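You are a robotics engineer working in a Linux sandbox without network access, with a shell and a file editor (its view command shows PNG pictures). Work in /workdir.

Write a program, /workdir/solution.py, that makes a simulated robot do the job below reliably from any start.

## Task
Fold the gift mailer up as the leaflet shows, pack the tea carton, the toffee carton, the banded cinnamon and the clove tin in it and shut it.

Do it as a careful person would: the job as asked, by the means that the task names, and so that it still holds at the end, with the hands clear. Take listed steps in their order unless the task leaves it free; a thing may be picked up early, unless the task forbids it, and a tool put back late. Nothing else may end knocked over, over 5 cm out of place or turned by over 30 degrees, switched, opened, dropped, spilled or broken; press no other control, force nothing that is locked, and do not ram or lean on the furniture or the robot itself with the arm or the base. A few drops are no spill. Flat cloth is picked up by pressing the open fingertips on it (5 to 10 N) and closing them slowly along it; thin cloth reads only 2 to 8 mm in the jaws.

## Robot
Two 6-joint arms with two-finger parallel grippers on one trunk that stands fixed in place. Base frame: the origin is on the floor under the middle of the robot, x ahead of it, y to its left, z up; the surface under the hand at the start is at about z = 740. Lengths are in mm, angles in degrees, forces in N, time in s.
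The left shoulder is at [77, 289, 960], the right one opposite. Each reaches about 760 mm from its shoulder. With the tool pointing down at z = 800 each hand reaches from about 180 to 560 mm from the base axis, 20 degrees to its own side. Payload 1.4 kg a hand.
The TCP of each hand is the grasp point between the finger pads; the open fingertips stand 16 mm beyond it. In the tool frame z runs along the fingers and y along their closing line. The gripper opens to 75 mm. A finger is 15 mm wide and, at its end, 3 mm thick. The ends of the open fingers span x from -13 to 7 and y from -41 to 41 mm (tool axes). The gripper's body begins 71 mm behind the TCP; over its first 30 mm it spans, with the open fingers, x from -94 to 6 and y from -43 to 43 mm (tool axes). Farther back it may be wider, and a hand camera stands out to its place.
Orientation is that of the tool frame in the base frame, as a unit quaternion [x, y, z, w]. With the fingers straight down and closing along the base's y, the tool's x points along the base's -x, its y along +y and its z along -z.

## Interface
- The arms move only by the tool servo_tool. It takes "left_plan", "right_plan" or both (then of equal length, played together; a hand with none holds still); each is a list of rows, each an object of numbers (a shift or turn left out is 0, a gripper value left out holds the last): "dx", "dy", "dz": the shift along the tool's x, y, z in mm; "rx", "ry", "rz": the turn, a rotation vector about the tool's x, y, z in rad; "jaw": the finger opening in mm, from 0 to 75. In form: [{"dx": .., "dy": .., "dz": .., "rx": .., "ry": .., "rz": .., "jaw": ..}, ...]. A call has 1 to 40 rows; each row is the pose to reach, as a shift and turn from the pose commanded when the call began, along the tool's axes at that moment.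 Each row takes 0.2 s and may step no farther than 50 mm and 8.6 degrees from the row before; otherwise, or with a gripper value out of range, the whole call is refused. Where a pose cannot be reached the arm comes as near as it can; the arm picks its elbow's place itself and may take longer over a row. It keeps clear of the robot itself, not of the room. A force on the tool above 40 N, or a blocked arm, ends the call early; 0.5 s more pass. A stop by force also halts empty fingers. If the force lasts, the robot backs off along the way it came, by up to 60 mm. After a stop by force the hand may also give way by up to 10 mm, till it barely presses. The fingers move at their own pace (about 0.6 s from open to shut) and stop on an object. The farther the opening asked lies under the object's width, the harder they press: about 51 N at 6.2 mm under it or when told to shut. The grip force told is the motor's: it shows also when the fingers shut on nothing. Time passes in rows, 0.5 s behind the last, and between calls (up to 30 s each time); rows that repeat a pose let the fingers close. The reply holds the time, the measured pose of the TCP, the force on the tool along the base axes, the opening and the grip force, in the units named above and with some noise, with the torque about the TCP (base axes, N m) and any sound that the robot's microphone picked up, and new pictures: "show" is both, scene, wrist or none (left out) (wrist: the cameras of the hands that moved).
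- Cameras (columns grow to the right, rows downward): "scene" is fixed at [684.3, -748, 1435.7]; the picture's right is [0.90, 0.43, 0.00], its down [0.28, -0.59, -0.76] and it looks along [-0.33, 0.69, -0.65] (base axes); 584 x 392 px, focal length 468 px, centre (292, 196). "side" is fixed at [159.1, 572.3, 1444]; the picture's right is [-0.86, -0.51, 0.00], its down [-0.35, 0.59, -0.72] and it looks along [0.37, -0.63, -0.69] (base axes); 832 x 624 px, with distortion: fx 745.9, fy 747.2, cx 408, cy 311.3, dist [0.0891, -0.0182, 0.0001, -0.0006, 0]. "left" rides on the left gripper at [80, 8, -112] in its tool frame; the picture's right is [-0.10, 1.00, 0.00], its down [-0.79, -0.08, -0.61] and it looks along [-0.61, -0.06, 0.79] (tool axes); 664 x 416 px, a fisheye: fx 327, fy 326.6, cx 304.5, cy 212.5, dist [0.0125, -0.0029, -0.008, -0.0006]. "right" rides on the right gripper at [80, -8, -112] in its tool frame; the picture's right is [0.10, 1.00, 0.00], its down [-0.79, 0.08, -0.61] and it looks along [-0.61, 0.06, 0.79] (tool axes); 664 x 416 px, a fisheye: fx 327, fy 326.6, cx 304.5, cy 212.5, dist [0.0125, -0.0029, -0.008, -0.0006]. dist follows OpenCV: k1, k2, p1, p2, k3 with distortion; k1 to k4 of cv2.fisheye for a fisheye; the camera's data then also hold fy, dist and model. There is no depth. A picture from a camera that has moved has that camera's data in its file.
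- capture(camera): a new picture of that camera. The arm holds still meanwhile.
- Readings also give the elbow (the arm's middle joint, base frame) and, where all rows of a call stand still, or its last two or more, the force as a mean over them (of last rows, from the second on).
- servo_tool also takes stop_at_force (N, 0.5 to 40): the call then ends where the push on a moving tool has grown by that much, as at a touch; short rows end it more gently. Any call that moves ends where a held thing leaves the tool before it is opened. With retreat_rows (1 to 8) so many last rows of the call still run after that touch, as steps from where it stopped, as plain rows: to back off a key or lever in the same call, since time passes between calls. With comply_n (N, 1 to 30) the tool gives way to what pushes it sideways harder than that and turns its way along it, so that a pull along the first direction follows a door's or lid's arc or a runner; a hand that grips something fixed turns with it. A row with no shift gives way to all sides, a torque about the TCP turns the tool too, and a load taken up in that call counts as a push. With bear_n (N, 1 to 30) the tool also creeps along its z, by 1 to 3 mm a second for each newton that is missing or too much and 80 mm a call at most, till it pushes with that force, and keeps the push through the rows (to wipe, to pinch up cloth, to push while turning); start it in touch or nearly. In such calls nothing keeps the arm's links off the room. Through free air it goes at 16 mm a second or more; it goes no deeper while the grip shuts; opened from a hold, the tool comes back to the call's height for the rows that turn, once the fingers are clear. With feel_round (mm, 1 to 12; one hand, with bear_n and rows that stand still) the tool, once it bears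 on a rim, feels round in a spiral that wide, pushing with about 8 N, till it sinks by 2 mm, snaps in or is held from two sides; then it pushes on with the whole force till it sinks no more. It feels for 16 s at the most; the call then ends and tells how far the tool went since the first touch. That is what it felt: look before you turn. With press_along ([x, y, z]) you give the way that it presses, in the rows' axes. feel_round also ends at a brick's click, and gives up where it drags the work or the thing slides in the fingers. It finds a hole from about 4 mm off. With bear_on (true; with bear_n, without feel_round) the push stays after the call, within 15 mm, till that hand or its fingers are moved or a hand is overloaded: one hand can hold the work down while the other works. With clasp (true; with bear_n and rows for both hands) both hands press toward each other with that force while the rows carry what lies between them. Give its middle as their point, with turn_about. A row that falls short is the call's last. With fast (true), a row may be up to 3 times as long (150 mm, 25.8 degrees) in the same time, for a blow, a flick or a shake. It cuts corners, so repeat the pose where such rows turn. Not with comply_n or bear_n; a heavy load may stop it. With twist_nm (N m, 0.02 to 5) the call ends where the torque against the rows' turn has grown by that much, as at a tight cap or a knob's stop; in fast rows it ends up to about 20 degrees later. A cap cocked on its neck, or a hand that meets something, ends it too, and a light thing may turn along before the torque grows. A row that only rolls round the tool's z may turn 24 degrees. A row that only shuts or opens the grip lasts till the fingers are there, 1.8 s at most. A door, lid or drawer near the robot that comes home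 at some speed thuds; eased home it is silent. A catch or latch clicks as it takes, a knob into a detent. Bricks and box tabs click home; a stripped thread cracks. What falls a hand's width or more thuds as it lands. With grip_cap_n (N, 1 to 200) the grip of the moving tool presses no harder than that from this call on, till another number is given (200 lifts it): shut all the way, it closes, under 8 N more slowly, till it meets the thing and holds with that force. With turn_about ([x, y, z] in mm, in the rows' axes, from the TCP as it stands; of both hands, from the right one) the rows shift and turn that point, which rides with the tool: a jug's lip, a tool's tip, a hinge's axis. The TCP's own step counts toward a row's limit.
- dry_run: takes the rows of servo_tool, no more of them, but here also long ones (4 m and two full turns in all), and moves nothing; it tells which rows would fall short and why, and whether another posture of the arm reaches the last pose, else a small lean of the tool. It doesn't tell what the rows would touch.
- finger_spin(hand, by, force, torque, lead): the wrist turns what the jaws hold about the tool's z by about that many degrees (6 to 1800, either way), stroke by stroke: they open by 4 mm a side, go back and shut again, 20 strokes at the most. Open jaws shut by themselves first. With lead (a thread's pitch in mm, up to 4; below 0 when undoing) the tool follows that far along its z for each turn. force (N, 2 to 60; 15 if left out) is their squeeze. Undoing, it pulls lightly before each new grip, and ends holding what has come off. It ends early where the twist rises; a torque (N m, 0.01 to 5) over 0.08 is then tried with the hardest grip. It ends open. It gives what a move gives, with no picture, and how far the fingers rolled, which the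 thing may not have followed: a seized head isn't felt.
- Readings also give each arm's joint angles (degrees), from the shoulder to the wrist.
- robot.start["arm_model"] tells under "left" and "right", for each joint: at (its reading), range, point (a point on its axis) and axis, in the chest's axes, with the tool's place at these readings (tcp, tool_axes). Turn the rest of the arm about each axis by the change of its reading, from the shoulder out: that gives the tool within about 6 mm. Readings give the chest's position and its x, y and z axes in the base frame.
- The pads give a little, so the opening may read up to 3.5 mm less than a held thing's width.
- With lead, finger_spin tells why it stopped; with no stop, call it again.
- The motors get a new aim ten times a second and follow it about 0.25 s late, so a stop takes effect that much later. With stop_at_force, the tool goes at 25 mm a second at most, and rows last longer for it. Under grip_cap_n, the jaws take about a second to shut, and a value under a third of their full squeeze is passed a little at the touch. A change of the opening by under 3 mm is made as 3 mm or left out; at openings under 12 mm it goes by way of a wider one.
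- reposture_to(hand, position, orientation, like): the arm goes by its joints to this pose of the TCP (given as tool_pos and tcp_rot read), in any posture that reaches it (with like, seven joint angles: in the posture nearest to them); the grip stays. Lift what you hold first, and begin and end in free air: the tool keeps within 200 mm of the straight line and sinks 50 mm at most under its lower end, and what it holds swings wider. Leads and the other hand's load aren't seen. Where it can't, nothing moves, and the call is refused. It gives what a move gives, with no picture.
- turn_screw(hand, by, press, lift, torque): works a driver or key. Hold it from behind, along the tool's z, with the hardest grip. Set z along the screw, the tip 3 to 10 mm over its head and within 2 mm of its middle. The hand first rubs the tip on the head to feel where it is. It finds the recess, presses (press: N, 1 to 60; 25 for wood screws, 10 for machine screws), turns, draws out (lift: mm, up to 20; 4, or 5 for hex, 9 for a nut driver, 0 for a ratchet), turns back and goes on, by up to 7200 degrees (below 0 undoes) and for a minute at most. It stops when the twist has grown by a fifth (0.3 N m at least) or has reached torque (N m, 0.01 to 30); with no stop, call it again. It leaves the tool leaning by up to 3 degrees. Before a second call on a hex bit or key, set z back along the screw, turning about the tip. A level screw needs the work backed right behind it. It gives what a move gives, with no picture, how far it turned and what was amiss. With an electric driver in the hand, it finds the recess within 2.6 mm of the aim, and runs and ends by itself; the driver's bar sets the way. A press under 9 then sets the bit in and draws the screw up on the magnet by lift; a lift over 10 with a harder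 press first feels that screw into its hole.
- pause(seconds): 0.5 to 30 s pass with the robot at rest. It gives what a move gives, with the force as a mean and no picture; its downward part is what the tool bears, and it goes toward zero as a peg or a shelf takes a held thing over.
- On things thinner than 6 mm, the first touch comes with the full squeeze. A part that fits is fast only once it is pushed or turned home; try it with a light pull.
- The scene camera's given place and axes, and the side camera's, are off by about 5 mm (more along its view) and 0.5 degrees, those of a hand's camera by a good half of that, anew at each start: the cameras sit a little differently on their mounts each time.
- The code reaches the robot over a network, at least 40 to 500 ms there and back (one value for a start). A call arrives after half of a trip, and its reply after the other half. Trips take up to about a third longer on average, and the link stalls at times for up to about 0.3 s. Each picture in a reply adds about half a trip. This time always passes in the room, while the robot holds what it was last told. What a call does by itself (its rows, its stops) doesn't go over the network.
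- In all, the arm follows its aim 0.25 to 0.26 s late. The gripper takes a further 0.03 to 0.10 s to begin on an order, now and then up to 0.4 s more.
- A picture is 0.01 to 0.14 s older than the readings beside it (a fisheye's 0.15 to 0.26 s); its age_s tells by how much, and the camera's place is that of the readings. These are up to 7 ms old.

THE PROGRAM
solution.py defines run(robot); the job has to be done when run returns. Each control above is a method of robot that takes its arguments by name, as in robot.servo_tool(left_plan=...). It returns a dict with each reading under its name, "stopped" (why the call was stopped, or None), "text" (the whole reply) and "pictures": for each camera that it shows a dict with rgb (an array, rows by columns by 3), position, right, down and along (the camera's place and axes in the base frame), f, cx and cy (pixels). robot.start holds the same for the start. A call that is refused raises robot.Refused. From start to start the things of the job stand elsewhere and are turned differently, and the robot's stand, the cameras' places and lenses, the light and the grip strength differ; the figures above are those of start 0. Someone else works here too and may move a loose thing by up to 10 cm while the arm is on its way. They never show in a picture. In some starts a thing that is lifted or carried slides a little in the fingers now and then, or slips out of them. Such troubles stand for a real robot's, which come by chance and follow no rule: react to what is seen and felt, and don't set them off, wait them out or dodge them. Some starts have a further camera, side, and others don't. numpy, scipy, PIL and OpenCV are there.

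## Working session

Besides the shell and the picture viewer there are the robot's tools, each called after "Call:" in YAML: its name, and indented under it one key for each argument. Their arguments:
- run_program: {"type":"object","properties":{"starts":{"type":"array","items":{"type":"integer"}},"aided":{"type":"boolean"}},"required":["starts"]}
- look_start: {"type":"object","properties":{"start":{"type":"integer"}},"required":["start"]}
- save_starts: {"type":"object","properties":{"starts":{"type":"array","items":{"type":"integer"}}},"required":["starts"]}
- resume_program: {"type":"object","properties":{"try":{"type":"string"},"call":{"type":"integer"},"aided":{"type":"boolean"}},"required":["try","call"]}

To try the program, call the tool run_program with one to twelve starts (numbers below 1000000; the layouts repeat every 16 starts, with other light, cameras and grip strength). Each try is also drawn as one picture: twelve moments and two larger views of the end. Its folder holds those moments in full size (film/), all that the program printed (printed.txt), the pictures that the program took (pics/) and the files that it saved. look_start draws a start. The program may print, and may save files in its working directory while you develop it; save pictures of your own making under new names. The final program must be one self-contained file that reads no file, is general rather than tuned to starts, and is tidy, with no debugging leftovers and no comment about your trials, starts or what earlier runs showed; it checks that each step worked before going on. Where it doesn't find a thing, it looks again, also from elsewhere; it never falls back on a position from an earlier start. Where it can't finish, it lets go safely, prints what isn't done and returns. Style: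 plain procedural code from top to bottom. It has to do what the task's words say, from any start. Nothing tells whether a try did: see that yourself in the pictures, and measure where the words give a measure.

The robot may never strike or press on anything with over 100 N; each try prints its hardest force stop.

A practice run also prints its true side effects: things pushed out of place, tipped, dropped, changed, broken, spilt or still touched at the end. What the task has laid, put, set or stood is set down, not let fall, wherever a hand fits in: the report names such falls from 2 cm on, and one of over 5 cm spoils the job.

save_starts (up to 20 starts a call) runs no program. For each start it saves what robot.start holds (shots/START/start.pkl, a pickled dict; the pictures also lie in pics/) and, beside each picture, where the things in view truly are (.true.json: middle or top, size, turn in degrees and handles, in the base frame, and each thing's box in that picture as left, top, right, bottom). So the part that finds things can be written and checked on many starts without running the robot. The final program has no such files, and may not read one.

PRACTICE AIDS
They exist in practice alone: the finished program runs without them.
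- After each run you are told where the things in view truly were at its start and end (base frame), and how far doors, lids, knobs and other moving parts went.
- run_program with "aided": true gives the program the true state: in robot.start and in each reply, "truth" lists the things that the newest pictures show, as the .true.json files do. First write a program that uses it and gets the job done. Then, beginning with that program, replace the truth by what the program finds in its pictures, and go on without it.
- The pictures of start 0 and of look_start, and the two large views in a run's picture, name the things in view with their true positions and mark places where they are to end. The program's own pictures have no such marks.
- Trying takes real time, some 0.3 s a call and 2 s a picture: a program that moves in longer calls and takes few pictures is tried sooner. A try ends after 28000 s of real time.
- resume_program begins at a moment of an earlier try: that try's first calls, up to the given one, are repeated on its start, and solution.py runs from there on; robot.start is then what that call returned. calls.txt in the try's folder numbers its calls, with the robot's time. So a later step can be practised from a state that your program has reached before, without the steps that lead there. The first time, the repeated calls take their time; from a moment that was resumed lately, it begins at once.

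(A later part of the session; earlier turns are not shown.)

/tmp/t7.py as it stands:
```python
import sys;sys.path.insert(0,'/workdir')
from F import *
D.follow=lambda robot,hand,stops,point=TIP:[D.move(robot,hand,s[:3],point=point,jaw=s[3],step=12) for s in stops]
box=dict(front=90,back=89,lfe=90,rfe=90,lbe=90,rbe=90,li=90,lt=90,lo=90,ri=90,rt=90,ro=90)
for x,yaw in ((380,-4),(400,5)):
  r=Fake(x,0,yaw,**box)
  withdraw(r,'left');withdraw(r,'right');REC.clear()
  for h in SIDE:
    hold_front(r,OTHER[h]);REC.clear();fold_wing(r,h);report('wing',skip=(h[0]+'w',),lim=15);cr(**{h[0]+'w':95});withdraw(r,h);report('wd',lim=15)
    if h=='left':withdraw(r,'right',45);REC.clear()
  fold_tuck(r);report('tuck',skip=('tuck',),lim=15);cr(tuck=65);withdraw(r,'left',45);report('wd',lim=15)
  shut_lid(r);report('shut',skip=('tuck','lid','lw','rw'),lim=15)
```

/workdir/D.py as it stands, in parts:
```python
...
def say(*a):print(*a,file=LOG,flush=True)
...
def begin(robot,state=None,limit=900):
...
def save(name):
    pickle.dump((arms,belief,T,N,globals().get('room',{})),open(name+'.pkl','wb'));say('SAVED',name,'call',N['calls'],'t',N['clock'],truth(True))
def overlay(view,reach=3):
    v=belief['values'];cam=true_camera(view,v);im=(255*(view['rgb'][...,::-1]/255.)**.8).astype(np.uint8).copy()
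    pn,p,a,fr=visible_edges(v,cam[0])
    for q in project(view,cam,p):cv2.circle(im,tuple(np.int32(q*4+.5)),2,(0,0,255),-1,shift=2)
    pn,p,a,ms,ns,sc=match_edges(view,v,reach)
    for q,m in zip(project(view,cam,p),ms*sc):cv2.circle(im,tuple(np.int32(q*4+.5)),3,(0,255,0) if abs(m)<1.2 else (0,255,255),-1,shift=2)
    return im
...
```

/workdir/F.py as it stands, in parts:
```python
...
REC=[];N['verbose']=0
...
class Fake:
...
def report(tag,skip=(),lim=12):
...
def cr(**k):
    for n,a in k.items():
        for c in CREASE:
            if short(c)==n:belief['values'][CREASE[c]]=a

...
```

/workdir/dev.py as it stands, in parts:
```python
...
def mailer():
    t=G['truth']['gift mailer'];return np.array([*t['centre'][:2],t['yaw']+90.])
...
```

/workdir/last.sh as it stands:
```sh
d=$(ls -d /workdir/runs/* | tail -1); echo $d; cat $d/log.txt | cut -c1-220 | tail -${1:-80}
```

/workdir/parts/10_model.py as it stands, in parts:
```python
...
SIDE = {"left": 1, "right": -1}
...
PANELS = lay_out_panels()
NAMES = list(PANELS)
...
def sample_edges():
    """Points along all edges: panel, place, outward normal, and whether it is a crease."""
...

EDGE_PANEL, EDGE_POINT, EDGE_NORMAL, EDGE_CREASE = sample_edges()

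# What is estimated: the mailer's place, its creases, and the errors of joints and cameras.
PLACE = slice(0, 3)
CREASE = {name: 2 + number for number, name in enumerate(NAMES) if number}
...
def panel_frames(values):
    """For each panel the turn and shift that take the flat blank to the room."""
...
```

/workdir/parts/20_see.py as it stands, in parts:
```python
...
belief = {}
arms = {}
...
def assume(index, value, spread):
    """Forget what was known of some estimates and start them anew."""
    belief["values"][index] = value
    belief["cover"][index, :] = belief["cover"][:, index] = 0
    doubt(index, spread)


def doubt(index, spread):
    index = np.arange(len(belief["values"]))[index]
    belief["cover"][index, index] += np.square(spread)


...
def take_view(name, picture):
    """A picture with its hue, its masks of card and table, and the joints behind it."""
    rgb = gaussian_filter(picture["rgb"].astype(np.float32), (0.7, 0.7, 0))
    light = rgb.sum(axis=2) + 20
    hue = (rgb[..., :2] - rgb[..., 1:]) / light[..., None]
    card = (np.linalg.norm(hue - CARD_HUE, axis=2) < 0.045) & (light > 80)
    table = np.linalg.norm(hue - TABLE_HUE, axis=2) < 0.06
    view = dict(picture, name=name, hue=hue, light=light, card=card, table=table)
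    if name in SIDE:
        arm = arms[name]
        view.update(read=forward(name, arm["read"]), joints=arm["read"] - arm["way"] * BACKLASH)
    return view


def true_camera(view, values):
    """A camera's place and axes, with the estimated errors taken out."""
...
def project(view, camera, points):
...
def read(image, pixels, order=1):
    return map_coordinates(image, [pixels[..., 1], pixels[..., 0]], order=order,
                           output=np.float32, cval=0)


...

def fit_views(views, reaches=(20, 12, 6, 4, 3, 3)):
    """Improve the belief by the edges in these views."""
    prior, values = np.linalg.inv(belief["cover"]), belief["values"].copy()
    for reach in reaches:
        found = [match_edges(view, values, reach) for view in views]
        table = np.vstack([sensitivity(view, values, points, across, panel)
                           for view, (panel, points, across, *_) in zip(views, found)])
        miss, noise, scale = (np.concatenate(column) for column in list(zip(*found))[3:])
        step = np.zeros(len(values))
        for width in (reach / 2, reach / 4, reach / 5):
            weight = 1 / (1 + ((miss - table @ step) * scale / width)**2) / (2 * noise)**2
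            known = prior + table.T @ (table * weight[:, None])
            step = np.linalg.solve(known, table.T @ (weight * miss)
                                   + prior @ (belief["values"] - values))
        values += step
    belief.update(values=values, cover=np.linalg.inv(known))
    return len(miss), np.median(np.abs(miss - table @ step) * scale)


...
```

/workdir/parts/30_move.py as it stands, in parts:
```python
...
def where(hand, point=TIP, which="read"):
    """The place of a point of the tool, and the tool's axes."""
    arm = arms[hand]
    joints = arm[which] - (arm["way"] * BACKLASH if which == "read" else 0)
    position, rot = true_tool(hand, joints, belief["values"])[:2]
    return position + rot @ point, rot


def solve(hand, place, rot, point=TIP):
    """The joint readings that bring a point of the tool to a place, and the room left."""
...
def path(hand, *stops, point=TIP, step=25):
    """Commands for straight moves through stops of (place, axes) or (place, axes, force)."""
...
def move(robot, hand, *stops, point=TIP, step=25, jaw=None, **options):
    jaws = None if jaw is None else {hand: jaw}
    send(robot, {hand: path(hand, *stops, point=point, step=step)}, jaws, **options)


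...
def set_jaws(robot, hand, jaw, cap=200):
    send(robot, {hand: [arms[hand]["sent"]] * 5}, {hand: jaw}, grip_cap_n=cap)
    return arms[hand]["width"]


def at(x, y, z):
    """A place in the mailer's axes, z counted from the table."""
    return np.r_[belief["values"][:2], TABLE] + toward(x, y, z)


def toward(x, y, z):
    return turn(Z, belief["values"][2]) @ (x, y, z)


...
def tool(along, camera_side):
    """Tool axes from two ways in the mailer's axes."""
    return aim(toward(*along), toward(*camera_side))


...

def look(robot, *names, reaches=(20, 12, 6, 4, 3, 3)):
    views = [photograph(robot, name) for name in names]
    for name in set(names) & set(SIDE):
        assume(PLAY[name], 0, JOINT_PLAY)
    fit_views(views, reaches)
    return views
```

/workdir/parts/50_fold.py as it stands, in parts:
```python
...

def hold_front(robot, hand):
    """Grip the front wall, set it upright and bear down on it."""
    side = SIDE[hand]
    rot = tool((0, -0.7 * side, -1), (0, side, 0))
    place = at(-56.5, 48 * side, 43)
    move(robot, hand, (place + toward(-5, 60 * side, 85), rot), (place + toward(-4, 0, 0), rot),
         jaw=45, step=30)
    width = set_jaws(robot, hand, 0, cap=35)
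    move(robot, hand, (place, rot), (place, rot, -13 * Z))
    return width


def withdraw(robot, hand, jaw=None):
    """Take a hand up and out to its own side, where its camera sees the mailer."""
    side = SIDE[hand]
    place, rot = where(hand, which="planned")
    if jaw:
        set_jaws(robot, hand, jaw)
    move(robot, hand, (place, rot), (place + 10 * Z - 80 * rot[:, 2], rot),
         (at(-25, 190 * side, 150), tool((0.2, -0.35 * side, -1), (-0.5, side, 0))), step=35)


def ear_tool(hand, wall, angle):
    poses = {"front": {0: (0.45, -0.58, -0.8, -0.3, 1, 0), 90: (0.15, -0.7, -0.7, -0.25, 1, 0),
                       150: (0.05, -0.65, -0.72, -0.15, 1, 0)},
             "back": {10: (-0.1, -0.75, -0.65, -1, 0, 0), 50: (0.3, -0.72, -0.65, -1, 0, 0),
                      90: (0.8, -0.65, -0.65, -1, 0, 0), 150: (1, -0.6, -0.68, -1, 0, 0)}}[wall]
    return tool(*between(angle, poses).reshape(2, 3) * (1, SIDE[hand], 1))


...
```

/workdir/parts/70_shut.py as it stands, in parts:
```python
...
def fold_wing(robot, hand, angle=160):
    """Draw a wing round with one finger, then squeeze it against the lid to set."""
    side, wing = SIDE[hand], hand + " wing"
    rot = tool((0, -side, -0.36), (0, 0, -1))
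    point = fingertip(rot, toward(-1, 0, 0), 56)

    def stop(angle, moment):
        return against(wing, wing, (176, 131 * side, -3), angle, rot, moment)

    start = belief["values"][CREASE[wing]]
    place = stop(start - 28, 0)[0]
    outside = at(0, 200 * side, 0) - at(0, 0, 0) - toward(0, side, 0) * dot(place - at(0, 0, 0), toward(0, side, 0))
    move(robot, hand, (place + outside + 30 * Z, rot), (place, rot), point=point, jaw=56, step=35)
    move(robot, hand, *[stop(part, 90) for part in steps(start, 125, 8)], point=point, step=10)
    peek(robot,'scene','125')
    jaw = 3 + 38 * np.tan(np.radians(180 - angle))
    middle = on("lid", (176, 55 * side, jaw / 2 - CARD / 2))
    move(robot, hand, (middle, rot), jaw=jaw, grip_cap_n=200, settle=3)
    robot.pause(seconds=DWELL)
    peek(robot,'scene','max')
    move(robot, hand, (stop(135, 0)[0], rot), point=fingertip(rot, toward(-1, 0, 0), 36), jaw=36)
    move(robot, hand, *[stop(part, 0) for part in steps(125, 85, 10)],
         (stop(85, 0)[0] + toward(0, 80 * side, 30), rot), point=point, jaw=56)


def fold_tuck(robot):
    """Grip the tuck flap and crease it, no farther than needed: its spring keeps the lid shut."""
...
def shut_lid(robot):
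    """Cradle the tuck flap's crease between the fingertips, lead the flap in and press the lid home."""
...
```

```bash
cd /workdir; ls runs/059_start4 runs/059_start4/film; cat show.py; cat > /tmp/t8.py <<'E'
import sys;sys.path.insert(0,'/workdir')
from F import *
box=dict(front=90,back=89,lfe=90,rfe=90,lbe=90,rbe=90,li=90,lt=90,lo=90,ri=90,rt=90,ro=90)
for x,yaw in ((380,-4),(400,5)):
  r=Fake(x,0,yaw,**box)
  for al in ((0,-1,-.36),(0,-1,-.6),(0,-1,-1),(0.2,-1,-.36),(.2,-1,-.7)):
    for cam in ((0,0,-1),(0,0,1)):
      rot=tool(al,cam)
      print(al,cam,[ (np.round(solve('left',at(*p),rot)[0]).tolist(),round(solve('left',at(*p),rot)[1])) for p in ((80,200,150),(30,55,120))])
E
python /tmp/t8.py
```

```text
runs/059_start4:
box.pkl
calls.txt
film
film.png
l.pkl
log.txt
o023_left.jpg
o024_right.jpg
o025_left.jpg
o026_left.jpg
o027_right.jpg
pics
printed.txt
r.pkl
solution.py
v023.pk
v024.pk
v025.pk
v026.pk
v027.pk

runs/059_start4/film:
00_393s.png
01_415s.png
02_416s.png
03_418s.png
04_420s.png
05_428s.png
06_453s.png
07_471s.png
08_473s.png
09_475s.png
10_481s.png
11_493s.png
import sys,glob,cv2,numpy as np
# usage: show.py RUN(or -1) cols name...   names: pics ids or film ids (f03)
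d=sorted(glob.glob('/workdir/runs/*'))[int(sys.argv[1])] if sys.argv[1][0]=='-' else glob.glob(f'/workdir/runs/{sys.argv[1]}*')[0]
cols=int(sys.argv[2]);fs=[]
allp=sorted(glob.glob(d+'/pics/*.png'))
for n in sys.argv[3:]:
    if n[0]=='f':fs+=sorted(glob.glob(d+f'/film/{n[1:]}*.png'))
    elif n[0]=='L':fs+=allp[-int(n[1:]):]
    elif n[0]=='D':fs+=sorted(glob.glob(d+f'/{n[1:]}*.jpg'))
    else:fs+=sorted(glob.glob(d+f'/pics/{n}*.png'))
W=min(664,1992//cols);H=W*416//664;ims=[]
for f in fs:
    im=cv2.imread(f);k=min(W/im.shape[1],H/im.shape[0]);im=cv2.resize(im,None,fx=k,fy=k,interpolation=cv2.INTER_AREA);im=(255*(im/255.)**.8).astype(np.uint8)
    c=np.zeros((H,W,3),np.uint8);c[:im.shape[0],:im.shape[1]]=im[:H,:W];cv2.putText(c,f.split('/')[-1][:-4],(3,14),0,.5,(0,255,255),1);ims.append(c)
while len(ims)%cols:ims.append(ims[0]*0)
cv2.imwrite('/tmp/g.png',np.vstack([np.hstack(ims[i:i+cols]) for i in range(0,len(ims),cols)]))
(0, -1, -0.36) (0, 0, -1) [([-7.0, 50.0, 71.0, 87.0, 22.0, -119.0], -1), ([14.0, 29.0, 114.0, 11.0, 22.0, -63.0], 20)]
(0, -1, -0.36) (0, 0, 1) [([-11.0, 61.0, 69.0, 84.0, 24.0, 53.0], 4), ([10.0, 43.0, 114.0, 9.0, 21.0, 106.0], 12)]
(0, -1, -0.6) (0, 0, -1) [([-4.0, 42.0, 77.0, 74.0, 32.0, -105.0], 13), ([17.0, 27.0, 109.0, 23.0, 33.0, -65.0], 31)]
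(0, -1, -0.6) (0, 0, 1) [([-10.0, 53.0, 76.0, 73.0, 34.0, 65.0], 15), ([11.0, 38.0, 111.0, 20.0, 32.0, 103.0], 15)]
(0, -1, -1) (0, 0, -1) [([1.0, 37.0, 78.0, 68.0, 45.0, -94.0], 20), ([22.0, 27.0, 102.0, 34.0, 48.0, -65.0], 46)]
(0, -1, -1) (0, 0, 1) [([-7.0, 45.0, 79.0, 67.0, 46.0, 75.0], 21), ([14.0, 32.0, 108.0, 30.0, 46.0, 104.0], 14)]
(0.2, -1, -0.36) (0, 0, -1) [([-7.0, 35.0, 95.0, 50.0, 19.0, -90.0], 17), ([15.0, 24.0, 129.0, -20.0, 29.0, -39.0], 27)]
(0.2, -1, -0.36) (0, 0, 1) [([-11.0, 47.0, 95.0, 49.0, 20.0, 78.0], 18), ([11.0, 39.0, 131.0, -31.0, 26.0, 134.0], -16)]
(0.2, -1, -0.7) (0, 0, -1) [([-3.0, 30.0, 94.0, 50.0, 35.0, -82.0], 33), ([20.0, 21.0, 119.0, 7.0, 43.0, -48.0], 41)]
(0.2, -1, -0.7) (0, 0, 1) [([-10.0, 39.0, 96.0, 48.0, 35.0, 86.0], 32), ([13.0, 29.0, 126.0, -1.0, 39.0, 123.0], -5)]
(0, -1, -0.36) (0, 0, -1) [([-9.0, 37.0, 91.0, 63.0, 20.0, -102.0], 16), ([14.0, 26.0, 123.0, -11.0, 27.0, -45.0], 25)]
(0, -1, -0.36) (0, 0, 1) [([-13.0, 50.0, 90.0, 62.0, 21.0, 67.0], 19), ([9.0, 40.0, 125.0, -19.0, 24.0, 127.0], -9)]
(0, -1, -0.6) (0, 0, -1) [([-6.0, 32.0, 93.0, 57.0, 31.0, -92.0], 26), ([17.0, 24.0, 116.0, 8.0, 37.0, -52.0], 35)]
(0, -1, -0.6) (0, 0, 1) [([-12.0, 42.0, 94.0, 56.0, 32.0, 76.0], 30), ([11.0, 33.0, 121.0, 1.0, 34.0, 118.0], 0)]
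(0, -1, -1) (0, 0, -1) [([-1.0, 28.0, 91.0, 56.0, 45.0, -84.0], 32), ([22.0, 24.0, 106.0, 25.0, 51.0, -54.0], 49)]
(0, -1, -1) (0, 0, 1) [([-9.0, 36.0, 95.0, 54.0, 45.0, 84.0], 34), ([13.0, 29.0, 115.0, 19.0, 48.0, 115.0], 3)]
(0.2, -1, -0.36) (0, 0, -1) [([-9.0, 24.0, 113.0, 23.0, 21.0, -69.0], 19), ([16.0, 23.0, 135.0, -34.0, 37.0, -28.0], 35)]
(0.2, -1, -0.36) (0, 0, 1) [([-14.0, 37.0, 114.0, 21.0, 20.0, 98.0], 18), ([12.0, 39.0, 138.0, -49.0, 34.0, 148.0], -30)]
(0.2, -1, -0.7) (0, 0, -1) [([-4.0, 22.0, 107.0, 34.0, 36.0, -69.0], 34), ([20.0, 19.0, 123.0, -3.0, 49.0, -37.0], 47)]
(0.2, -1, -0.7) (0, 0, 1) [([-12.0, 31.0, 111.0, 31.0, 35.0, 98.0], 20), ([13.0, 27.0, 133.0, -15.0, 44.0, 135.0], -17)]
```

```bash
cd /workdir; python show.py 059 2 f11; ls runs/059_start4/*.png runs/059_start4/*.jpg
```

```text
runs/059_start4/film.png
runs/059_start4/o023_left.jpg
runs/059_start4/o024_right.jpg
runs/059_start4/o025_left.jpg
runs/059_start4/o026_left.jpg
runs/059_start4/o027_right.jpg
```

View /workdir/runs/059_start4/film.png

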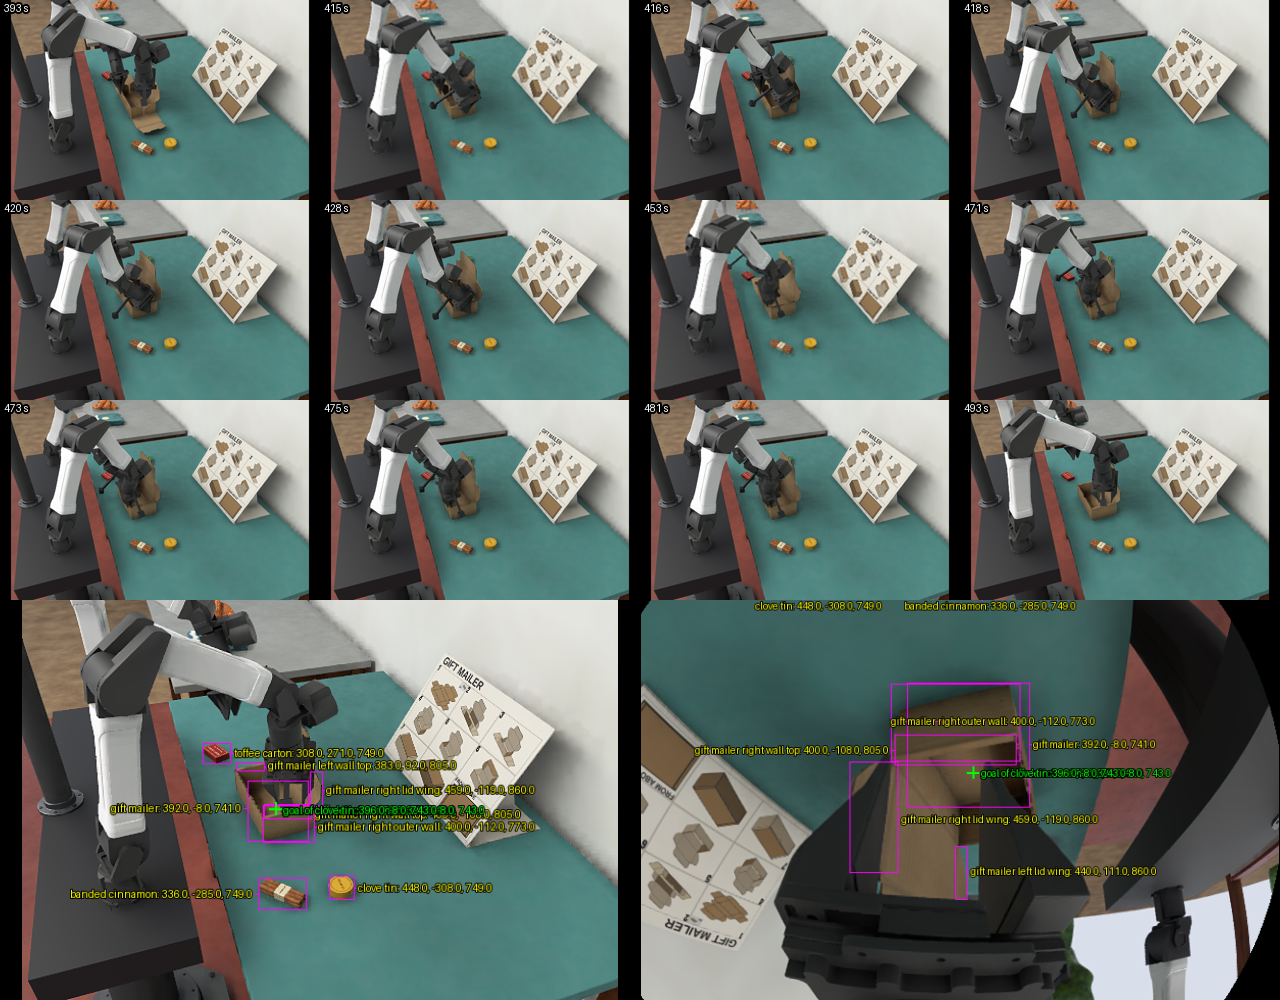

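```bash
cd /workdir; python - <<'E'
import re
s=open('parts/70_shut.py').read()
s=s.replace("rot = tool((0, -side, -0.36), (0, 0, -1))","rot = tool((0, -side, -0.58), (0, 0, -1))")
s=s.replace("""    outside = at(0, 200 * side, 0) - at(0, 0, 0) - toward(0, side, 0) * dot(place - at(0, 0, 0), toward(0, side, 0))
    move(robot, hand, (place + outside + 30 * Z, rot), (place, rot), point=point, jaw=56, step=35)""","""    move(robot, hand, (place + toward(0, 55 * side, 30), rot), (place, rot), point=point, jaw=56, step=35)""")
open('parts/70_shut.py','w').write(s)
E
python /tmp/t7.py
```

```text
wing l n=41 room 14(J4) apart 99 | lid finger -1@29 | tuck finger -1@29Traceback (most recent call last):
  File "/tmp/t7.py", line 9, in <module>
    hold_front(r,OTHER[h]);REC.clear();fold_wing(r,h);report('wing',skip=(h[0]+'w',),lim=15);cr(**{h[0]+'w':95});withdraw(r,h);report('wd',lim=15)
                                                                                                                 ~~~~~~~~^^^^^
  File "/workdir/parts/50_fold.py", line 162, in withdraw
    move(robot, hand, (place, rot), (place + 10 * Z - 80 * rot[:, 2], rot),
    ~~~~^^^^^^^^^^^^^^^^^^^^^^^^^^^^^^^^^^^^^^^^^^^^^^^^^^^^^^^^^^^^^^^^^^^
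         (at(-25, 190 * side, 150), tool((0.2, -0.35 * side, -1), (-0.5, side, 0))), step=35)
         ^^^^^^^^^^^^^^^^^^^^^^^^^^^^^^^^^^^^^^^^^^^^^^^^^^^^^^^^^^^^^^^^^^^^^^^^^^^^^^^^^^^^
  File "/workdir/D.py", line 117, in move
    _move(robot,hand,*a,**k)
    ~~~~~^^^^^^^^^^^^^^^^^^^
  File "/workdir/parts/30_move.py", line 162, in move
    send(robot, {hand: path(hand, *stops, point=point, step=step)}, jaws, **options)
                       ~~~~^^^^^^^^^^^^^^^^^^^^^^^^^^^^^^^^^^^^^^
  File "/workdir/parts/30_move.py", line 89, in path
    joints = reach(hand, place + (goal - place) * part,
                   Rotation.from_rotvec(swing * part).as_matrix() @ rot, point)
  File "/workdir/parts/30_move.py", line 65, in reach
    raise Trouble(f"the {hand} hand cannot reach {np.round(place)}")
D.Trouble: the left hand cannot reach [446. 244. 942.]
```

```bash
cd /workdir; python - <<'E'
s=open('parts/50_fold.py').read()
s=s.replace("def withdraw(robot, hand, jaw=None):","def withdraw(robot, hand, jaw=None, back=80):")
s=s.replace("(place + 10 * Z - 80 * rot[:, 2], rot),","(place + 10 * Z - back * rot[:, 2], rot),")
open('parts/50_fold.py','w').write(s)
s=open('/tmp/t7.py').read()
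s=s.replace("withdraw(r,h);report('wd'","withdraw(r,h,back=0);report('wd'")
open('/tmp/t7.py','w').write(s)
E
python /tmp/t7.py
```

```text
wing l n=41 room 14(J4) apart 99 | lid finger -1@29 | tuck finger -1@29
wd l n=11 room 17(J6) apart 162
wing r n=41 room 28(J5) apart 99 | lid finger -1@29 | tuck finger -1@29
wd r n=11 room 28(J5) apart 162
tuck r n=62 room 6(J4) apart 34
wd l n=20 room 44(J4) apart 78 | tuck arm -1@5 | lw body 14@0
shut r n=62 room 3(J4) apart 24
wing l n=41 room 28(J5) apart 99 | lid finger -1@29 | tuck finger -1@29
wd l n=11 room 28(J5) apart 162
wing r n=41 room 6(J4) apart 99 | lid finger -1@29 | tuck finger -1@29
wd r n=11 room 16(J4) apart 162
tuck r n=62 room 3(J4) apart 34
wd l n=20 room 48(J4) apart 78 | tuck arm 1@0 | lw body 14@5
shut r n=62 room 3(J4) apart 32
```

```bash
cd /workdir; cat > solution.py <<'E'
import sys; sys.path.insert(0,'/workdir')
from D import *
def run(robot):
    robot=begin(robot,'059_start4/box',limit=900);N['verbose']=1
    try:
        for h in ('left','right'):
            o=OTHER[h]
            hold_front(robot,o);fold_wing(robot,h);withdraw(robot,h,back=0);withdraw(robot,o,45)
            assume(CREASE[h+' wing'],92,6);doubt(PLACE,(2,2,1));doubt(CREASE['back'],3);doubt(CREASE['lid'],3);look(robot,h,o)
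            save(h[0])
    except Trouble as e:say('TROUBLE',e)
E
```

```text
(no output)
```

Call:
resume_program:
  try: "059_start4"
  call: 204
  aided: true

```text
start 4: the program ran to its end; ended at 574 s after 32 calls; force stops 0; side effects: none; picture: runs/060_start4/film.png
truly, at the start (base frame, mm): gift mailer middle [456.0, -7.0, 741.0], turned -88.0 degrees; tea carton middle [565.0, 373.0, 750.0], turned 68.0 degrees; gift mailer inside top [460.0, -7.0, 743.0], turned -88.0 degrees; toffee carton middle [311.0, 275.0, 749.0], turned 109.0 degrees; banded cinnamon middle [339.0, -291.0, 749.0], turned 128.0 degrees; clove tin middle [448.0, -308.0, 749.0], turned 89.0 degrees; gift mailer left front ear middle [364.0, 114.0, 741.0], turned to -0.0 degrees (shut 90.0, open 0.0); gift mailer left inner wall middle [447.0, 197.0, 741.0], turned to 0.0 degrees (shut 90.0, open 0.0); gift mailer left wall top middle [449.0, 163.0, 741.0], turned to 0.0 degrees (shut 90.0, open 0.0); gift mailer right front ear middle [375.0, -135.0, 741.0], turned to -0.0 degrees (shut 90.0, open 0.0); gift mailer left outer wall middle [450.0, 128.0, 741.0], turned to -0.0 degrees (shut 90.0, open 0.0); gift mailer front wall middle [368.0, -11.0, 741.0], turned to 0.0 degrees (shut 90.0, open 0.0); gift mailer right outer wall middle [462.0, -142.0, 741.0], turned to -0.0 degrees (shut 90.0, open 0.0); gift mailer right wall top middle [463.0, -176.0, 741.0], turned to 0.0 degrees (shut 90.0, open 0.0); gift mailer right inner wall middle [465.0, -211.0, 741.0], turned to 0.0 degrees (shut 90.0, open 0.0); gift mailer left back ear middle [537.0, 122.0, 741.0], turned to 0.0 degrees (shut 90.0, open 0.0)
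truly, at the end (base frame, mm): gift mailer middle [365.0, 8.0, 741.0], turned -92.0 degrees; tea carton middle [565.0, 373.0, 750.0], turned 68.0 degrees; gift mailer inside top [369.0, 8.0, 743.0], turned -92.0 degrees; toffee carton middle [308.0, 271.0, 749.0], turned 111.0 degrees; banded cinnamon middle [336.0, -285.0, 749.0], turned 131.0 degrees; clove tin middle [448.0, -308.0, 749.0], turned 89.0 degrees; gift mailer right lid wing middle [411.0, -109.0, 860.0], turned to 8.6 degrees (shut 90.0, open 0.0); gift mailer left lid wing middle [399.0, 97.0, 859.0], turned to 93.3 degrees (shut 90.0, open 0.0); gift mailer left wall top middle [369.0, 108.0, 805.0], turned to 89.4 degrees (shut 90.0, open 0.0); gift mailer left front ear middle [338.0, 109.0, 771.0], turned to 89.5 degrees (shut 90.0, open 0.0); gift mailer left outer wall middle [369.0, 111.0, 773.0], turned to 89.6 degrees (shut 90.0, open 0.0); gift mailer right wall top middle [361.0, -92.0, 805.0], turned to 88.5 degrees (shut 90.0, open 0.0); gift mailer left inner wall middle [369.0, 104.0, 774.0], turned to 89.9 degrees (shut 90.0, open 0.0); gift mailer left back ear middle [400.0, 107.0, 771.0], turned to 89.5 degrees (shut 90.0, open 0.0); gift mailer right outer wall middle [361.0, -96.0, 773.0], turned to 89.6 degrees (shut 90.0, open 0.0); gift mailer right back ear middle [392.0, -93.0, 771.0], turned to 89.5 degrees (shut 90.0, open 0.0)
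truly, parts that move: gift mailer left front ear turns from 90 (shut) to 0 (open) degrees: -0 at the start, -0 to 92.6 on the way, 89.5 at the end; gift mailer left inner wall turns from 90 (shut) to 0 (open) degrees: 0 at the start, 0 to 106.5 on the way, 89.9 at the end; gift mailer left wall top turns from 90 (shut) to 0 (open) degrees: 0 at the start, 0 to 98.5 on the way, 89.4 at the end; gift mailer right front ear turns from 90 (shut) to 0 (open) degrees: -0 at the start, -0 to 94.6 on the way, 89.5 at the end; gift mailer left outer wall turns from 90 (shut) to 0 (open) degrees: -0 at the start, -0 to 90.4 on the way, 89.6 at the end; gift mailer front wall turns from 90 (shut) to 0 (open) degrees: 0 at the start, 0 to 91.2 on the way, 90.8 at the end; gift mailer right outer wall turns from 90 (shut) to 0 (open) degrees: -0 at the start, -0 to 90.4 on the way, 89.6 at the end; gift mailer right wall top turns from 90 (shut) to 0 (open) degrees: 0 at the start, 0 to 98.5 on the way, 88.5 at the end
```

```bash
cd /workdir; ./last.sh 70 | cut -c1-260
```

```text
/workdir/runs/060_start4
   mv [-60.5 -48.   43. ] r [-63.5 -48.2  38.7] F [ 0.3 -0.6  0.5] w 44.5 [392 -8 5] front=91 back=89 lfe=90? lbe=90? lo=90? lt=89 li=89? rfe=90 rbe=90 ro=90 rt=89 ri=91
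   mv [-56.5 -48.   43. ] r [-63.5 -52.4  34.3] F [-0.3 -1.  -9.7] w 2.4 [385 -9 5] front=91 back=90 lfe=90? lbe=90? lo=90? lt=89? li=89? rfe=90 rbe=90 ro=90 rt=89 ri=91
   mv [ 78.2 125.1 120.9] l [ 76.  126.5 119. ] F [ 0.6 -0.7  0.1] w 55.6 [385 -9 5] front=91 back=90 lfe=90? lbe=90 lo=90? lt=89 li=89? rfe=90 rbe=90 ro=90 rt=89 ri=91
   mv [ 23.7  72.1 120.9] l [ 24.6  71.5 119.3] F [ 1.6 -2.3  1. ] w 55.7 [386 -10 5] front=91 back=88 lid=-2 lfe=90? lbe=90 lw=125 lo=90? lt=89 li=89? rfe=90 rbe=90 ro=90 rt=89 ri=91
125 [386 -10 5] front=91 back=88 lid=-2 lfe=90? lbe=90 lw=125 lo=90? lt=89 li=89? rfe=90 rbe=90 ro=90 rt=89 ri=91
   mv [ 50.3  55.  120.9] l [ 50.4  59.4 118.2] F [ 0.7 -2.5 -0.2] w 16.8 [386 -10 4] front=91 back=88 lfe=90? lbe=90 lw=157 lo=90? lt=89 li=89? rfe=90 rbe=90 ro=90 rt=89 ri=91
max [386 -10 4] front=91 back=88 lfe=90? lbe=90 lw=157 lo=90? lt=89 li=89? rfe=90 rbe=90 ro=90 rt=89 ri=91
   mv [ 27.6  66.5 120.9] l [ 22.8  68.8 115.4] F [0.3 0.3 2. ] w 35.8 [386 -10 4] front=91 back=88 lfe=90? lbe=90 lw=125 lo=90? lt=89 li=89? rfe=90 rbe=90 ro=90 rt=89 ri=91
   mv [ 18.7 178.4 150.8] l [ 17.9 181.1 150.7] F [ 0.4 -1.1  0.5] w 55.9 [386 -11 4] front=91 back=89 lfe=90? lbe=90? lw=94 lo=90? lt=89 li=89? rfe=90 rbe=90 ro=90 rt=89 ri=91
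   mv [-25. 190. 150.] l [-26.4 190.5 150. ] F [-0.1 -0.3  0.9] w 55.9 [386 -11 4] front=91 back=89 lfe=90? lbe=90? lw=94 lo=90? lt=89 li=89? rfe=90 rbe=90 ro=90 rt=89 ri=91
   mv [ -25. -190.  150.] r [ -26.1 -189.   149.2] F [-0.2 -0.3  1.2] w 45.1 [382 -25 7] front=91? back=87 lfe=90? lbe=90? lw=94 lo=90 lt=89 li=90 rfe=90 rbe=90 ro=90 rt=89 ri=91
  fit ['28le', '29ri'] 420 1.06 [382 -25 7][386.3 -14.1   7.2] front=91?/90 back=87/90 lfe=90?/90 lbe=90?/90 lw=94/93 lo=90/90 lt=89/90 li=90/90 rfe=90/90 rbe=90/90 ro=90/90 rt=89/90 ri=91/90
SAVED l call 220 t 532.8 [382 -25 7][386.3 -14.1   7.2] front=91?/90 back=87/90 lfe=90?/90 lbe=90?/90 lw=94/93 lo=90/90 lt=89/90 li=90/90 rfe=90/90 rbe=90/90 ro=90/90 rt=89/90 ri=91/90
   mv [-60.5  48.   43. ] l [-62.   52.1  39.4] F [ 0.2 -0.3  0.2] w 44.9 [382 -25 7] front=91 back=89 lfe=90 lbe=90 lw=94 lo=90 lt=89 li=90 rfe=90? rbe=90? ro=90? rt=89 ri=91?
   mv [-56.5  48.   43. ] l [-57.3  53.7  38.5] F [ -0.3  -0.7 -12.9] w 2.7 [381 -25 6] front=90 back=90 lfe=90 lbe=90 lw=93 lo=90 lt=89 li=90 rfe=90? rbe=90? ro=90? rt=88 ri=91?
   mv [  75.5 -125.1  121.4] r [  74.5 -124.8  114.6] F [ 0.1 -0.6  1.1] w 56.1 [381 -25 6] front=90 back=90 lfe=90 lbe=90 lw=93 lo=90 lt=89 li=90 rfe=90? rbe=90 ro=90? rt=88 ri=91?
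   mv [ 21.  -72.1 120. ] r [ 42.4 -79.3 122.1] F [-2.3  3.  -1.1] w 55.9 [380 -25 6 t1] front=91 back=90 lid=11 lfe=90 lbe=90 lw=93 lo=90 lt=89 li=90 rfe=90? rbe=90? rw=17 ro=90? rt=88 ri=91?
125 [380 -25 6 t1] front=91 back=90 lid=11 lfe=90 lbe=90 lw=93 lo=90 lt=89 li=90 rfe=90? rbe=90? rw=17 ro=90? rt=88 ri=91?
   mv [ 47.6 -55.  120.7] r [ 66.8 -73.5 123.6] F [-1.5  5.4 -5. ] w 16.7 [384 -22 8 t1] front=91 back=94 lid=8 lfe=90 lbe=90 lw=93? lo=90 lt=89 li=90 rfe=90? rbe=90 rw=20 ro=90? rt=88 ri=91?
max [384 -21 8 t1] front=91 back=94 lid=8 lfe=90 lbe=90 lw=93? lo=90 lt=89 li=90 rfe=90? rbe=90 rw=20 ro=90? rt=88 ri=91?
   mv [ 25.  -66.5 120.1] r [ 41.3 -74.1 121.2] F [-2.8  1.3 -0.7] w 35.4 [380 -23 6 t1] front=91 back=93 lid=12 lfe=90 lbe=90 lw=93 lo=90 lt=89 li=90 rfe=90? rbe=90? rw=18 ro=90? rt=88 ri=91?
   mv [  16.1 -178.4  149.9] r [  14.9 -178.4  148.4] F [-0.2 -0.4  0.3] w 56.4 [375 -27 3] front=91 back=91 lid=12? lfe=90 lbe=90 lw=93 lo=90 lt=89 li=90 rfe=90? rbe=90? rw=9 ro=90? rt=88 ri=91?
   mv [ -25. -190.  150.] r [ -25.7 -188.9  149.1] F [ 0.3 -0.3 -0.3] w 56.4 [375 -27 4] front=91 back=91 lid=12? lfe=90 lbe=90 lw=93 lo=90 lt=89 li=90 rfe=90? rbe=90? rw=9 ro=90? rt=88 ri=91?
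   mv [-25. 190. 150.] l [-25.4 190.9 150.5] F [-0.2 -0.5  0.3] w 45.4 [365 8 -2] front=91? back=89 lid=12? lfe=90 lbe=90 lw=93 lo=90 lt=89 li=90 rfe=90? rbe=90 rw=9 ro=90 rt=88 ri=91?
  fit ['30ri', '31le'] 186 1.24 [365 8 -2][385.  -10.7   7.8] front=91?/90 back=89/91 lid=12?/1 lfe=90/90 lbe=90/90 lw=93/93 lo=90/90 lt=89/90 li=90/90 rfe=90?/90 rbe=90/90 rw=9/93 ro=90/90 rt=88/90 ri=91?/90
SAVED r call 236 t 573.6 [365 8 -2][385.  -10.7   7.8] front=91?/90 back=89/91 lid=12?/1 lfe=90/90 lbe=90/90 lw=93/93 lo=90/90 lt=89/90 li=90/90 rfe=90?/90 rbe=90/90 rw=9/93 ro=90/90 rt=88/90 ri=91?/90
```

```bash
cd /workdir
python show.py 060 2 Do028 Do029 Do030 Do031
```

```text
(no output)
```

View /tmp/g.png

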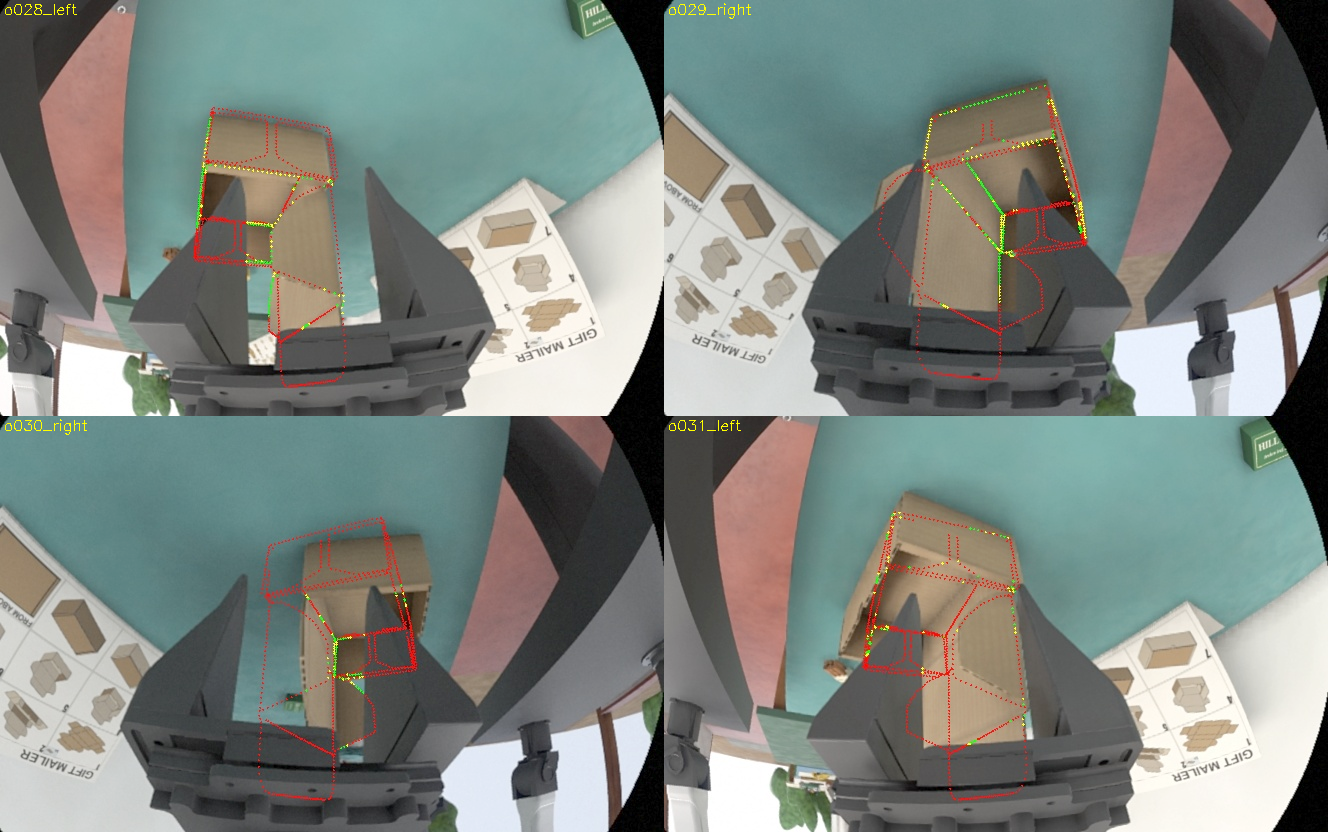

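```bash
cd /workdir; python - <<'E'
s=open('parts/20_see.py').read()
s=s.replace('''def fit_views(views, reaches=(20, 12, 6, 4, 3, 3)):''','''def cover_score(view, camera, values):
    """How much more card than table lies inside the mailer's outline, in square mm."""
    rots, shifts = panel_frames(values)
    points = np.einsum("nij,nj->ni", rots[RIM_PANEL], RIM_POINT) + shifts[RIM_PANEL]
    corners = np.int32(np.round(project(view, camera, points) * 16))
    mask = np.zeros(view["card"].shape, np.uint8)
    for number in range(len(NAMES)):
        cv2.fillPoly(mask, [corners[RIM_PANEL == number]], 255, shift=4)
    scale = view["f"] / np.linalg.norm(camera[0] - at(0, 0, 0))
    return (cv2.countNonZero(mask & view["card"]) - cv2.countNonZero(mask & view["table"])) / scale**2


def fit_outline(views):
    """Move the much doubted estimates till the mailer's outline covers the card that is seen."""
    start, spread = belief["values"].copy(), np.sqrt(np.diag(belief["cover"]))
    loose = np.flatnonzero(spread[:len(NAMES) + 2] > 3.5)
    cameras = [true_camera(view, start) for view in views]

    def score(values):
        return (sum(cover_score(view, camera, values) for view, camera in zip(views, cameras))
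                - 25 * np.sum(((values - start) / spread)**2))

    best = start
    for size in (0.8, 0.5, 0.3, 0.2, 0.1, 0.1):
        for index in loose:
            trials = best + np.outer(np.arange(-3, 4) * size * spread[index],
                                     np.arange(len(best)) == index)
            best = max(trials, key=score)
    return best


def fit_views(views, reaches=(12, 6, 4, 3, 3)):''')
s=s.replace('''prior, values = np.linalg.inv(belief["cover"]), belief["values"].copy()''','''prior, values = np.linalg.inv(belief["cover"]), fit_outline(views)''')
s=s.replace('''card=card, table=table)''','''card=np.uint8(card), table=np.uint8(table))''')
open('parts/20_see.py','w').write(s)
s=open('parts/10_model.py').read()
s=s.replace('''EDGE_PANEL, EDGE_POINT, EDGE_NORMAL, EDGE_CREASE = sample_edges()
''','''def sample_rims():
    """Points round each panel, close enough for its outline to bend in a fisheye picture."""
    rows = []
    for number, panel in enumerate(PANELS.values()):
        corners = np.c_[np.array(panel[3], float), np.zeros(len(panel[3]))]
        for a, b in zip(corners, np.roll(corners, -1, axis=0)):
            count = 1 + int(np.linalg.norm(b - a) / 30)
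            rows += [(number, point) for point in np.linspace(a, b, count, endpoint=False)]
    return [np.array(column) for column in zip(*rows)]


EDGE_PANEL, EDGE_POINT, EDGE_NORMAL, EDGE_CREASE = sample_edges()
RIM_PANEL, RIM_POINT = sample_rims()
''')
open('parts/10_model.py','w').write(s)
s=open('parts/30_move.py').read()
s=s.replace("reaches=(20, 12, 6, 4, 3, 3)","reaches=(12, 6, 4, 3, 3)")
open('parts/30_move.py','w').write(s)
E
cat > V.py <<'E'
# offline re-fit of saved views
import sys,os;sys.path.insert(0,'/workdir');os.chdir('/tmp')
import D
from D import *
D.LOG=sys.stdout
def load(run,*ids):
    V=[]
    for i in ids:
        v,st=pickle.load(open(glob.glob(f'/workdir/runs/{run}*/v{i:03d}.pk')[0],'rb'));b,a,t=pickle.loads(st)
        if not V:belief.update(b);arms.update(a);T.update(t);N['calls']=max([x['n'] for x in t.values()]+[0])
        w=take_view(v['name'],v);w.update({k:v[k] for k in('read','joints','id') if k in v});V.append(w)
    return V
def sheet(V,cols=2):
    ims=[cv2.resize(overlay(v),(664,416)) if v['name'] not in SIDE else overlay(v) for v in V]
    while len(ims)%cols:ims.append(ims[0]*0)
    cv2.imwrite('/tmp/g.png',np.vstack([np.hstack(ims[i:i+cols]) for i in range(0,len(ims),cols)]))
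E
cat > /tmp/t9.py <<'E'
import sys;sys.path.insert(0,'/workdir')
from V import *
A=[]
for ids in((28,29),(30,31)):
    V=load('060',*ids);doubt(PLACE,(15,15,6));doubt(CREASE['right wing'],35);doubt(CREASE['left wing'],35);doubt(CREASE['lid'],5);t=time.time();print(fit_outline(V)[:19],time.time()-t);fit_views(V);A+=[overlay(v) for v in V]
cv2.imwrite('/tmp/g.png',np.vstack([np.hstack(A[:2]),np.hstack(A[2:])]))
E
python /tmp/t9.py
```

```text
[383.4 -24.9   7.3  90.1  89.2  -0.3  -0.   90.   90.   95.6  90.   90.   90.   90.   90.    0.1  90.   90.   90. ] 0.25617408752441406
  fit ['28le', '29ri'] 434 0.6 [382 -25 7][383.5 -25.7   7. ] front=91?/90 back=87/90 lfe=90?/90 lbe=90?/90 lw=94/89 lo=90/90 lt=89/90 li=90/90 rfe=90/90 rbe=90/90 ro=90/90 rt=89/90 ri=91/90
[366.4   7.3  -2.   90.1  90.4   1.   -0.   90.   90.   93.1  90.1  90.   90.   90.   90.   63.6  90.   90.   90. ] 0.2535130977630615
  fit ['30ri', '31le'] 426 0.82 [365 8 -2][366.4   7.8  -2. ] front=91?/90 back=89/90 lid=12?/3 lfe=90/90 lbe=90/90 lw=93/90 lo=90/90 lt=89/90 li=90/90 rfe=90?/90 rbe=90/90 rw=9/68 ro=90/90 rt=88/90 ri=91?/90
```

```bash
cd /workdir; python - <<'E'
s=open('parts/50_fold.py').read()
a=s.index("def hold_front");b=s.index("def ear_tool")
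s=s[:a]+'''def hold_front(robot, hand):
    """Grip the front wall, set it upright and bear down on it."""
    side = SIDE[hand]
    rot = tool((0, -0.7 * side, -1), (0, side, 0))
    wall, place = on("front", (-101, 48 * side, 0)), at(-56.5, 48 * side, 44)
    move(robot, hand, (wall + toward(0, 60 * side, 85), rot), jaw=45, step=35)
    move(robot, hand, (wall, rot), step=20, settle=2)
    width = set_jaws(robot, hand, 0, cap=35)
    move(robot, hand, (place, rot), settle=2)
    move(robot, hand, (place, rot, -13 * Z))
    return width


def let_go(robot, hand, jaw, back=80):
    """Take the push off, open the fingers and draw them back."""
    place, rot = where(hand)
    move(robot, hand, (place, rot), settle=2)
    set_jaws(robot, hand, jaw)
    move(robot, hand, (place + 10 * Z - back * rot[:, 2], rot))


def stand_by(robot, hand):
    """Take a hand out to its own side, where its camera sees the whole mailer."""
    side = SIDE[hand]
    move(robot, hand, (at(-30, 205 * side, 215), tool((0.15, -0.75 * side, -0.65), (-1, 0, 0))),
         jaw=75, step=35, settle=3)


'''+s[b:]
open('parts/50_fold.py','w').write(s)
E
cat > /tmp/t7.py <<'E'
import sys;sys.path.insert(0,'/workdir')
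from F import *
D.follow=lambda robot,hand,stops,point=TIP:[D.move(robot,hand,s[:3],point=point,jaw=s[3],step=12) for s in stops]
box=dict(front=90,back=89,lfe=90,rfe=90,lbe=90,rbe=90,li=90,lt=90,lo=90,ri=90,rt=90,ro=90)
for x,yaw in ((375,-5),(400,6)):
  r=Fake(x,0,yaw,**box)
  stand_by(r,'left');stand_by(r,'right');REC.clear()
  for h in SIDE:
    hold_front(r,OTHER[h]);report('hold',skip=('front',));fold_wing(r,h);report('wing',skip=(h[0]+'w',),lim=15);cr(**{h[0]+'w':95});stand_by(r,h);report('wd',lim=15)
    if h=='left':let_go(r,'right',45);stand_by(r,'right');report('wd')
  fold_tuck(r);report('tuck',skip=('tuck',),lim=15);cr(tuck=65);stand_by(r,'right');let_go(r,'left',45);stand_by(r,'left');report('wd',lim=15)
  shut_lid(r);report('shut',skip=('tuck','lid','lw','rw'),lim=15)
E
python /tmp/t7.py
```

```text
hold r n=36 room 38(J4) apart 213
wing l n=50 room 12(J4) apart 99 | lid finger -1@38 | tuck finger -1@38
wd l n=18 room 21(J6) apart 195
wd r n=33 room 37(J4) apart 214 | front finger -1@0
hold l n=36 room 25(J4) apart 213
wing r n=50 room 28(J5) apart 99 | lid finger -1@38 | tuck finger -1@38
wd r n=18 room 28(J5) apart 195
tuck r n=75 room 7(J4) apart 33 | plate arm 42@63
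wd l n=33 room 24(J4) apart 214 | front finger -1@0 | tuck arm -2@2 | lw body 14@0
wd r n=28 room 13(J3) apart 78 | tuck body 5@1
shut r n=69 room 3(J4) apart 81
hold r n=36 room 22(J4) apart 213
wing l n=50 room 28(J5) apart 99 | lid finger -1@38 | tuck finger -1@38
wd l n=18 room 28(J5) apart 195
wd r n=33 room 22(J4) apart 214 | front finger -1@0
hold l n=36 room 40(J5) apart 212
wing r n=50 room 3(J4) apart 99 | lid finger -1@38 | tuck finger -1@38
wd r n=18 room 16(J4) apart 195
tuck r n=75 room 3(J4) apart 33
wd l n=33 room 39(J4) apart 214 | front finger -1@0 | tuck arm 0@0 | lw body 14@0
wd r n=28 room 14(J3) apart 78 | tuck body 5@1
shut r n=69 room 3(J4) apart 87
```

```bash
cd /workdir; sed -i 's/rot = tool((0, -0.7 \* side, -1), (0, side, 0))\n    wall/XX/' parts/50_fold.py; python - <<'E'
s=open('parts/50_fold.py').read()
s=s.replace('''    rot = tool((0, -0.7 * side, -1), (0, side, 0))
    wall, place''','''    rot = tool((0, -0.9 * side, -1), (0, side, 0))
    wall, place''')
open('parts/50_fold.py','w').write(s)
E
python /tmp/t7.py | grep -a "wd l\|tuck r\|hold"; cat > solution.py <<'E'
import sys; sys.path.insert(0,'/workdir')
from D import *
def run(robot):
    robot=begin(robot,'059_start4/box',limit=900);N['verbose']=0
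    try:
        for h in SIDE:stand_by(robot,h)
        for h in ('left','right'):
            o=OTHER[h]
            hold_front(robot,o);doubt(PLACE,(4,4,2));look(robot,h);fold_wing(robot,h);stand_by(robot,h)
            if h=='left':let_go(robot,o,45);stand_by(robot,o)
            assume(CREASE[h+' wing'],70,30);doubt(PLACE,(4,4,2));doubt(CREASE['back'],3);doubt(CREASE['lid'],3);look(robot,h,'scene')
            save(h[0])
        N['verbose']=1
        fold_tuck(robot);stand_by(robot,'right');let_go(robot,'left',45);stand_by(robot,'left')
        assume(CREASE['tuck'],50,20);doubt(PLACE,(4,4,2));doubt(CREASE['back'],3);doubt(CREASE['lid'],5);look(robot,'left','right')
        save('tuck')
    except Trouble as e:say('TROUBLE',e)
E
```

```text
hold r n=36 room 38(J3) apart 227
wd l n=18 room 21(J6) apart 208
hold l n=36 room 25(J4) apart 227
tuck r n=75 room 7(J4) apart 46 | plate arm 42@63
wd l n=33 room 24(J4) apart 228 | front finger -1@0 | tuck body 12@12 | lw finger 15@11 | lt finger 14@0 | li finger 13@4
hold r n=36 room 23(J4) apart 227
wd l n=18 room 28(J5) apart 208
hold l n=36 room 39(J5) apart 226
tuck r n=75 room 3(J4) apart 46
wd l n=33 room 39(J4) apart 228 | front finger -1@0 | tuck body 12@12 | lw finger 15@6 | lt finger 14@0 | li finger 13@6
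```

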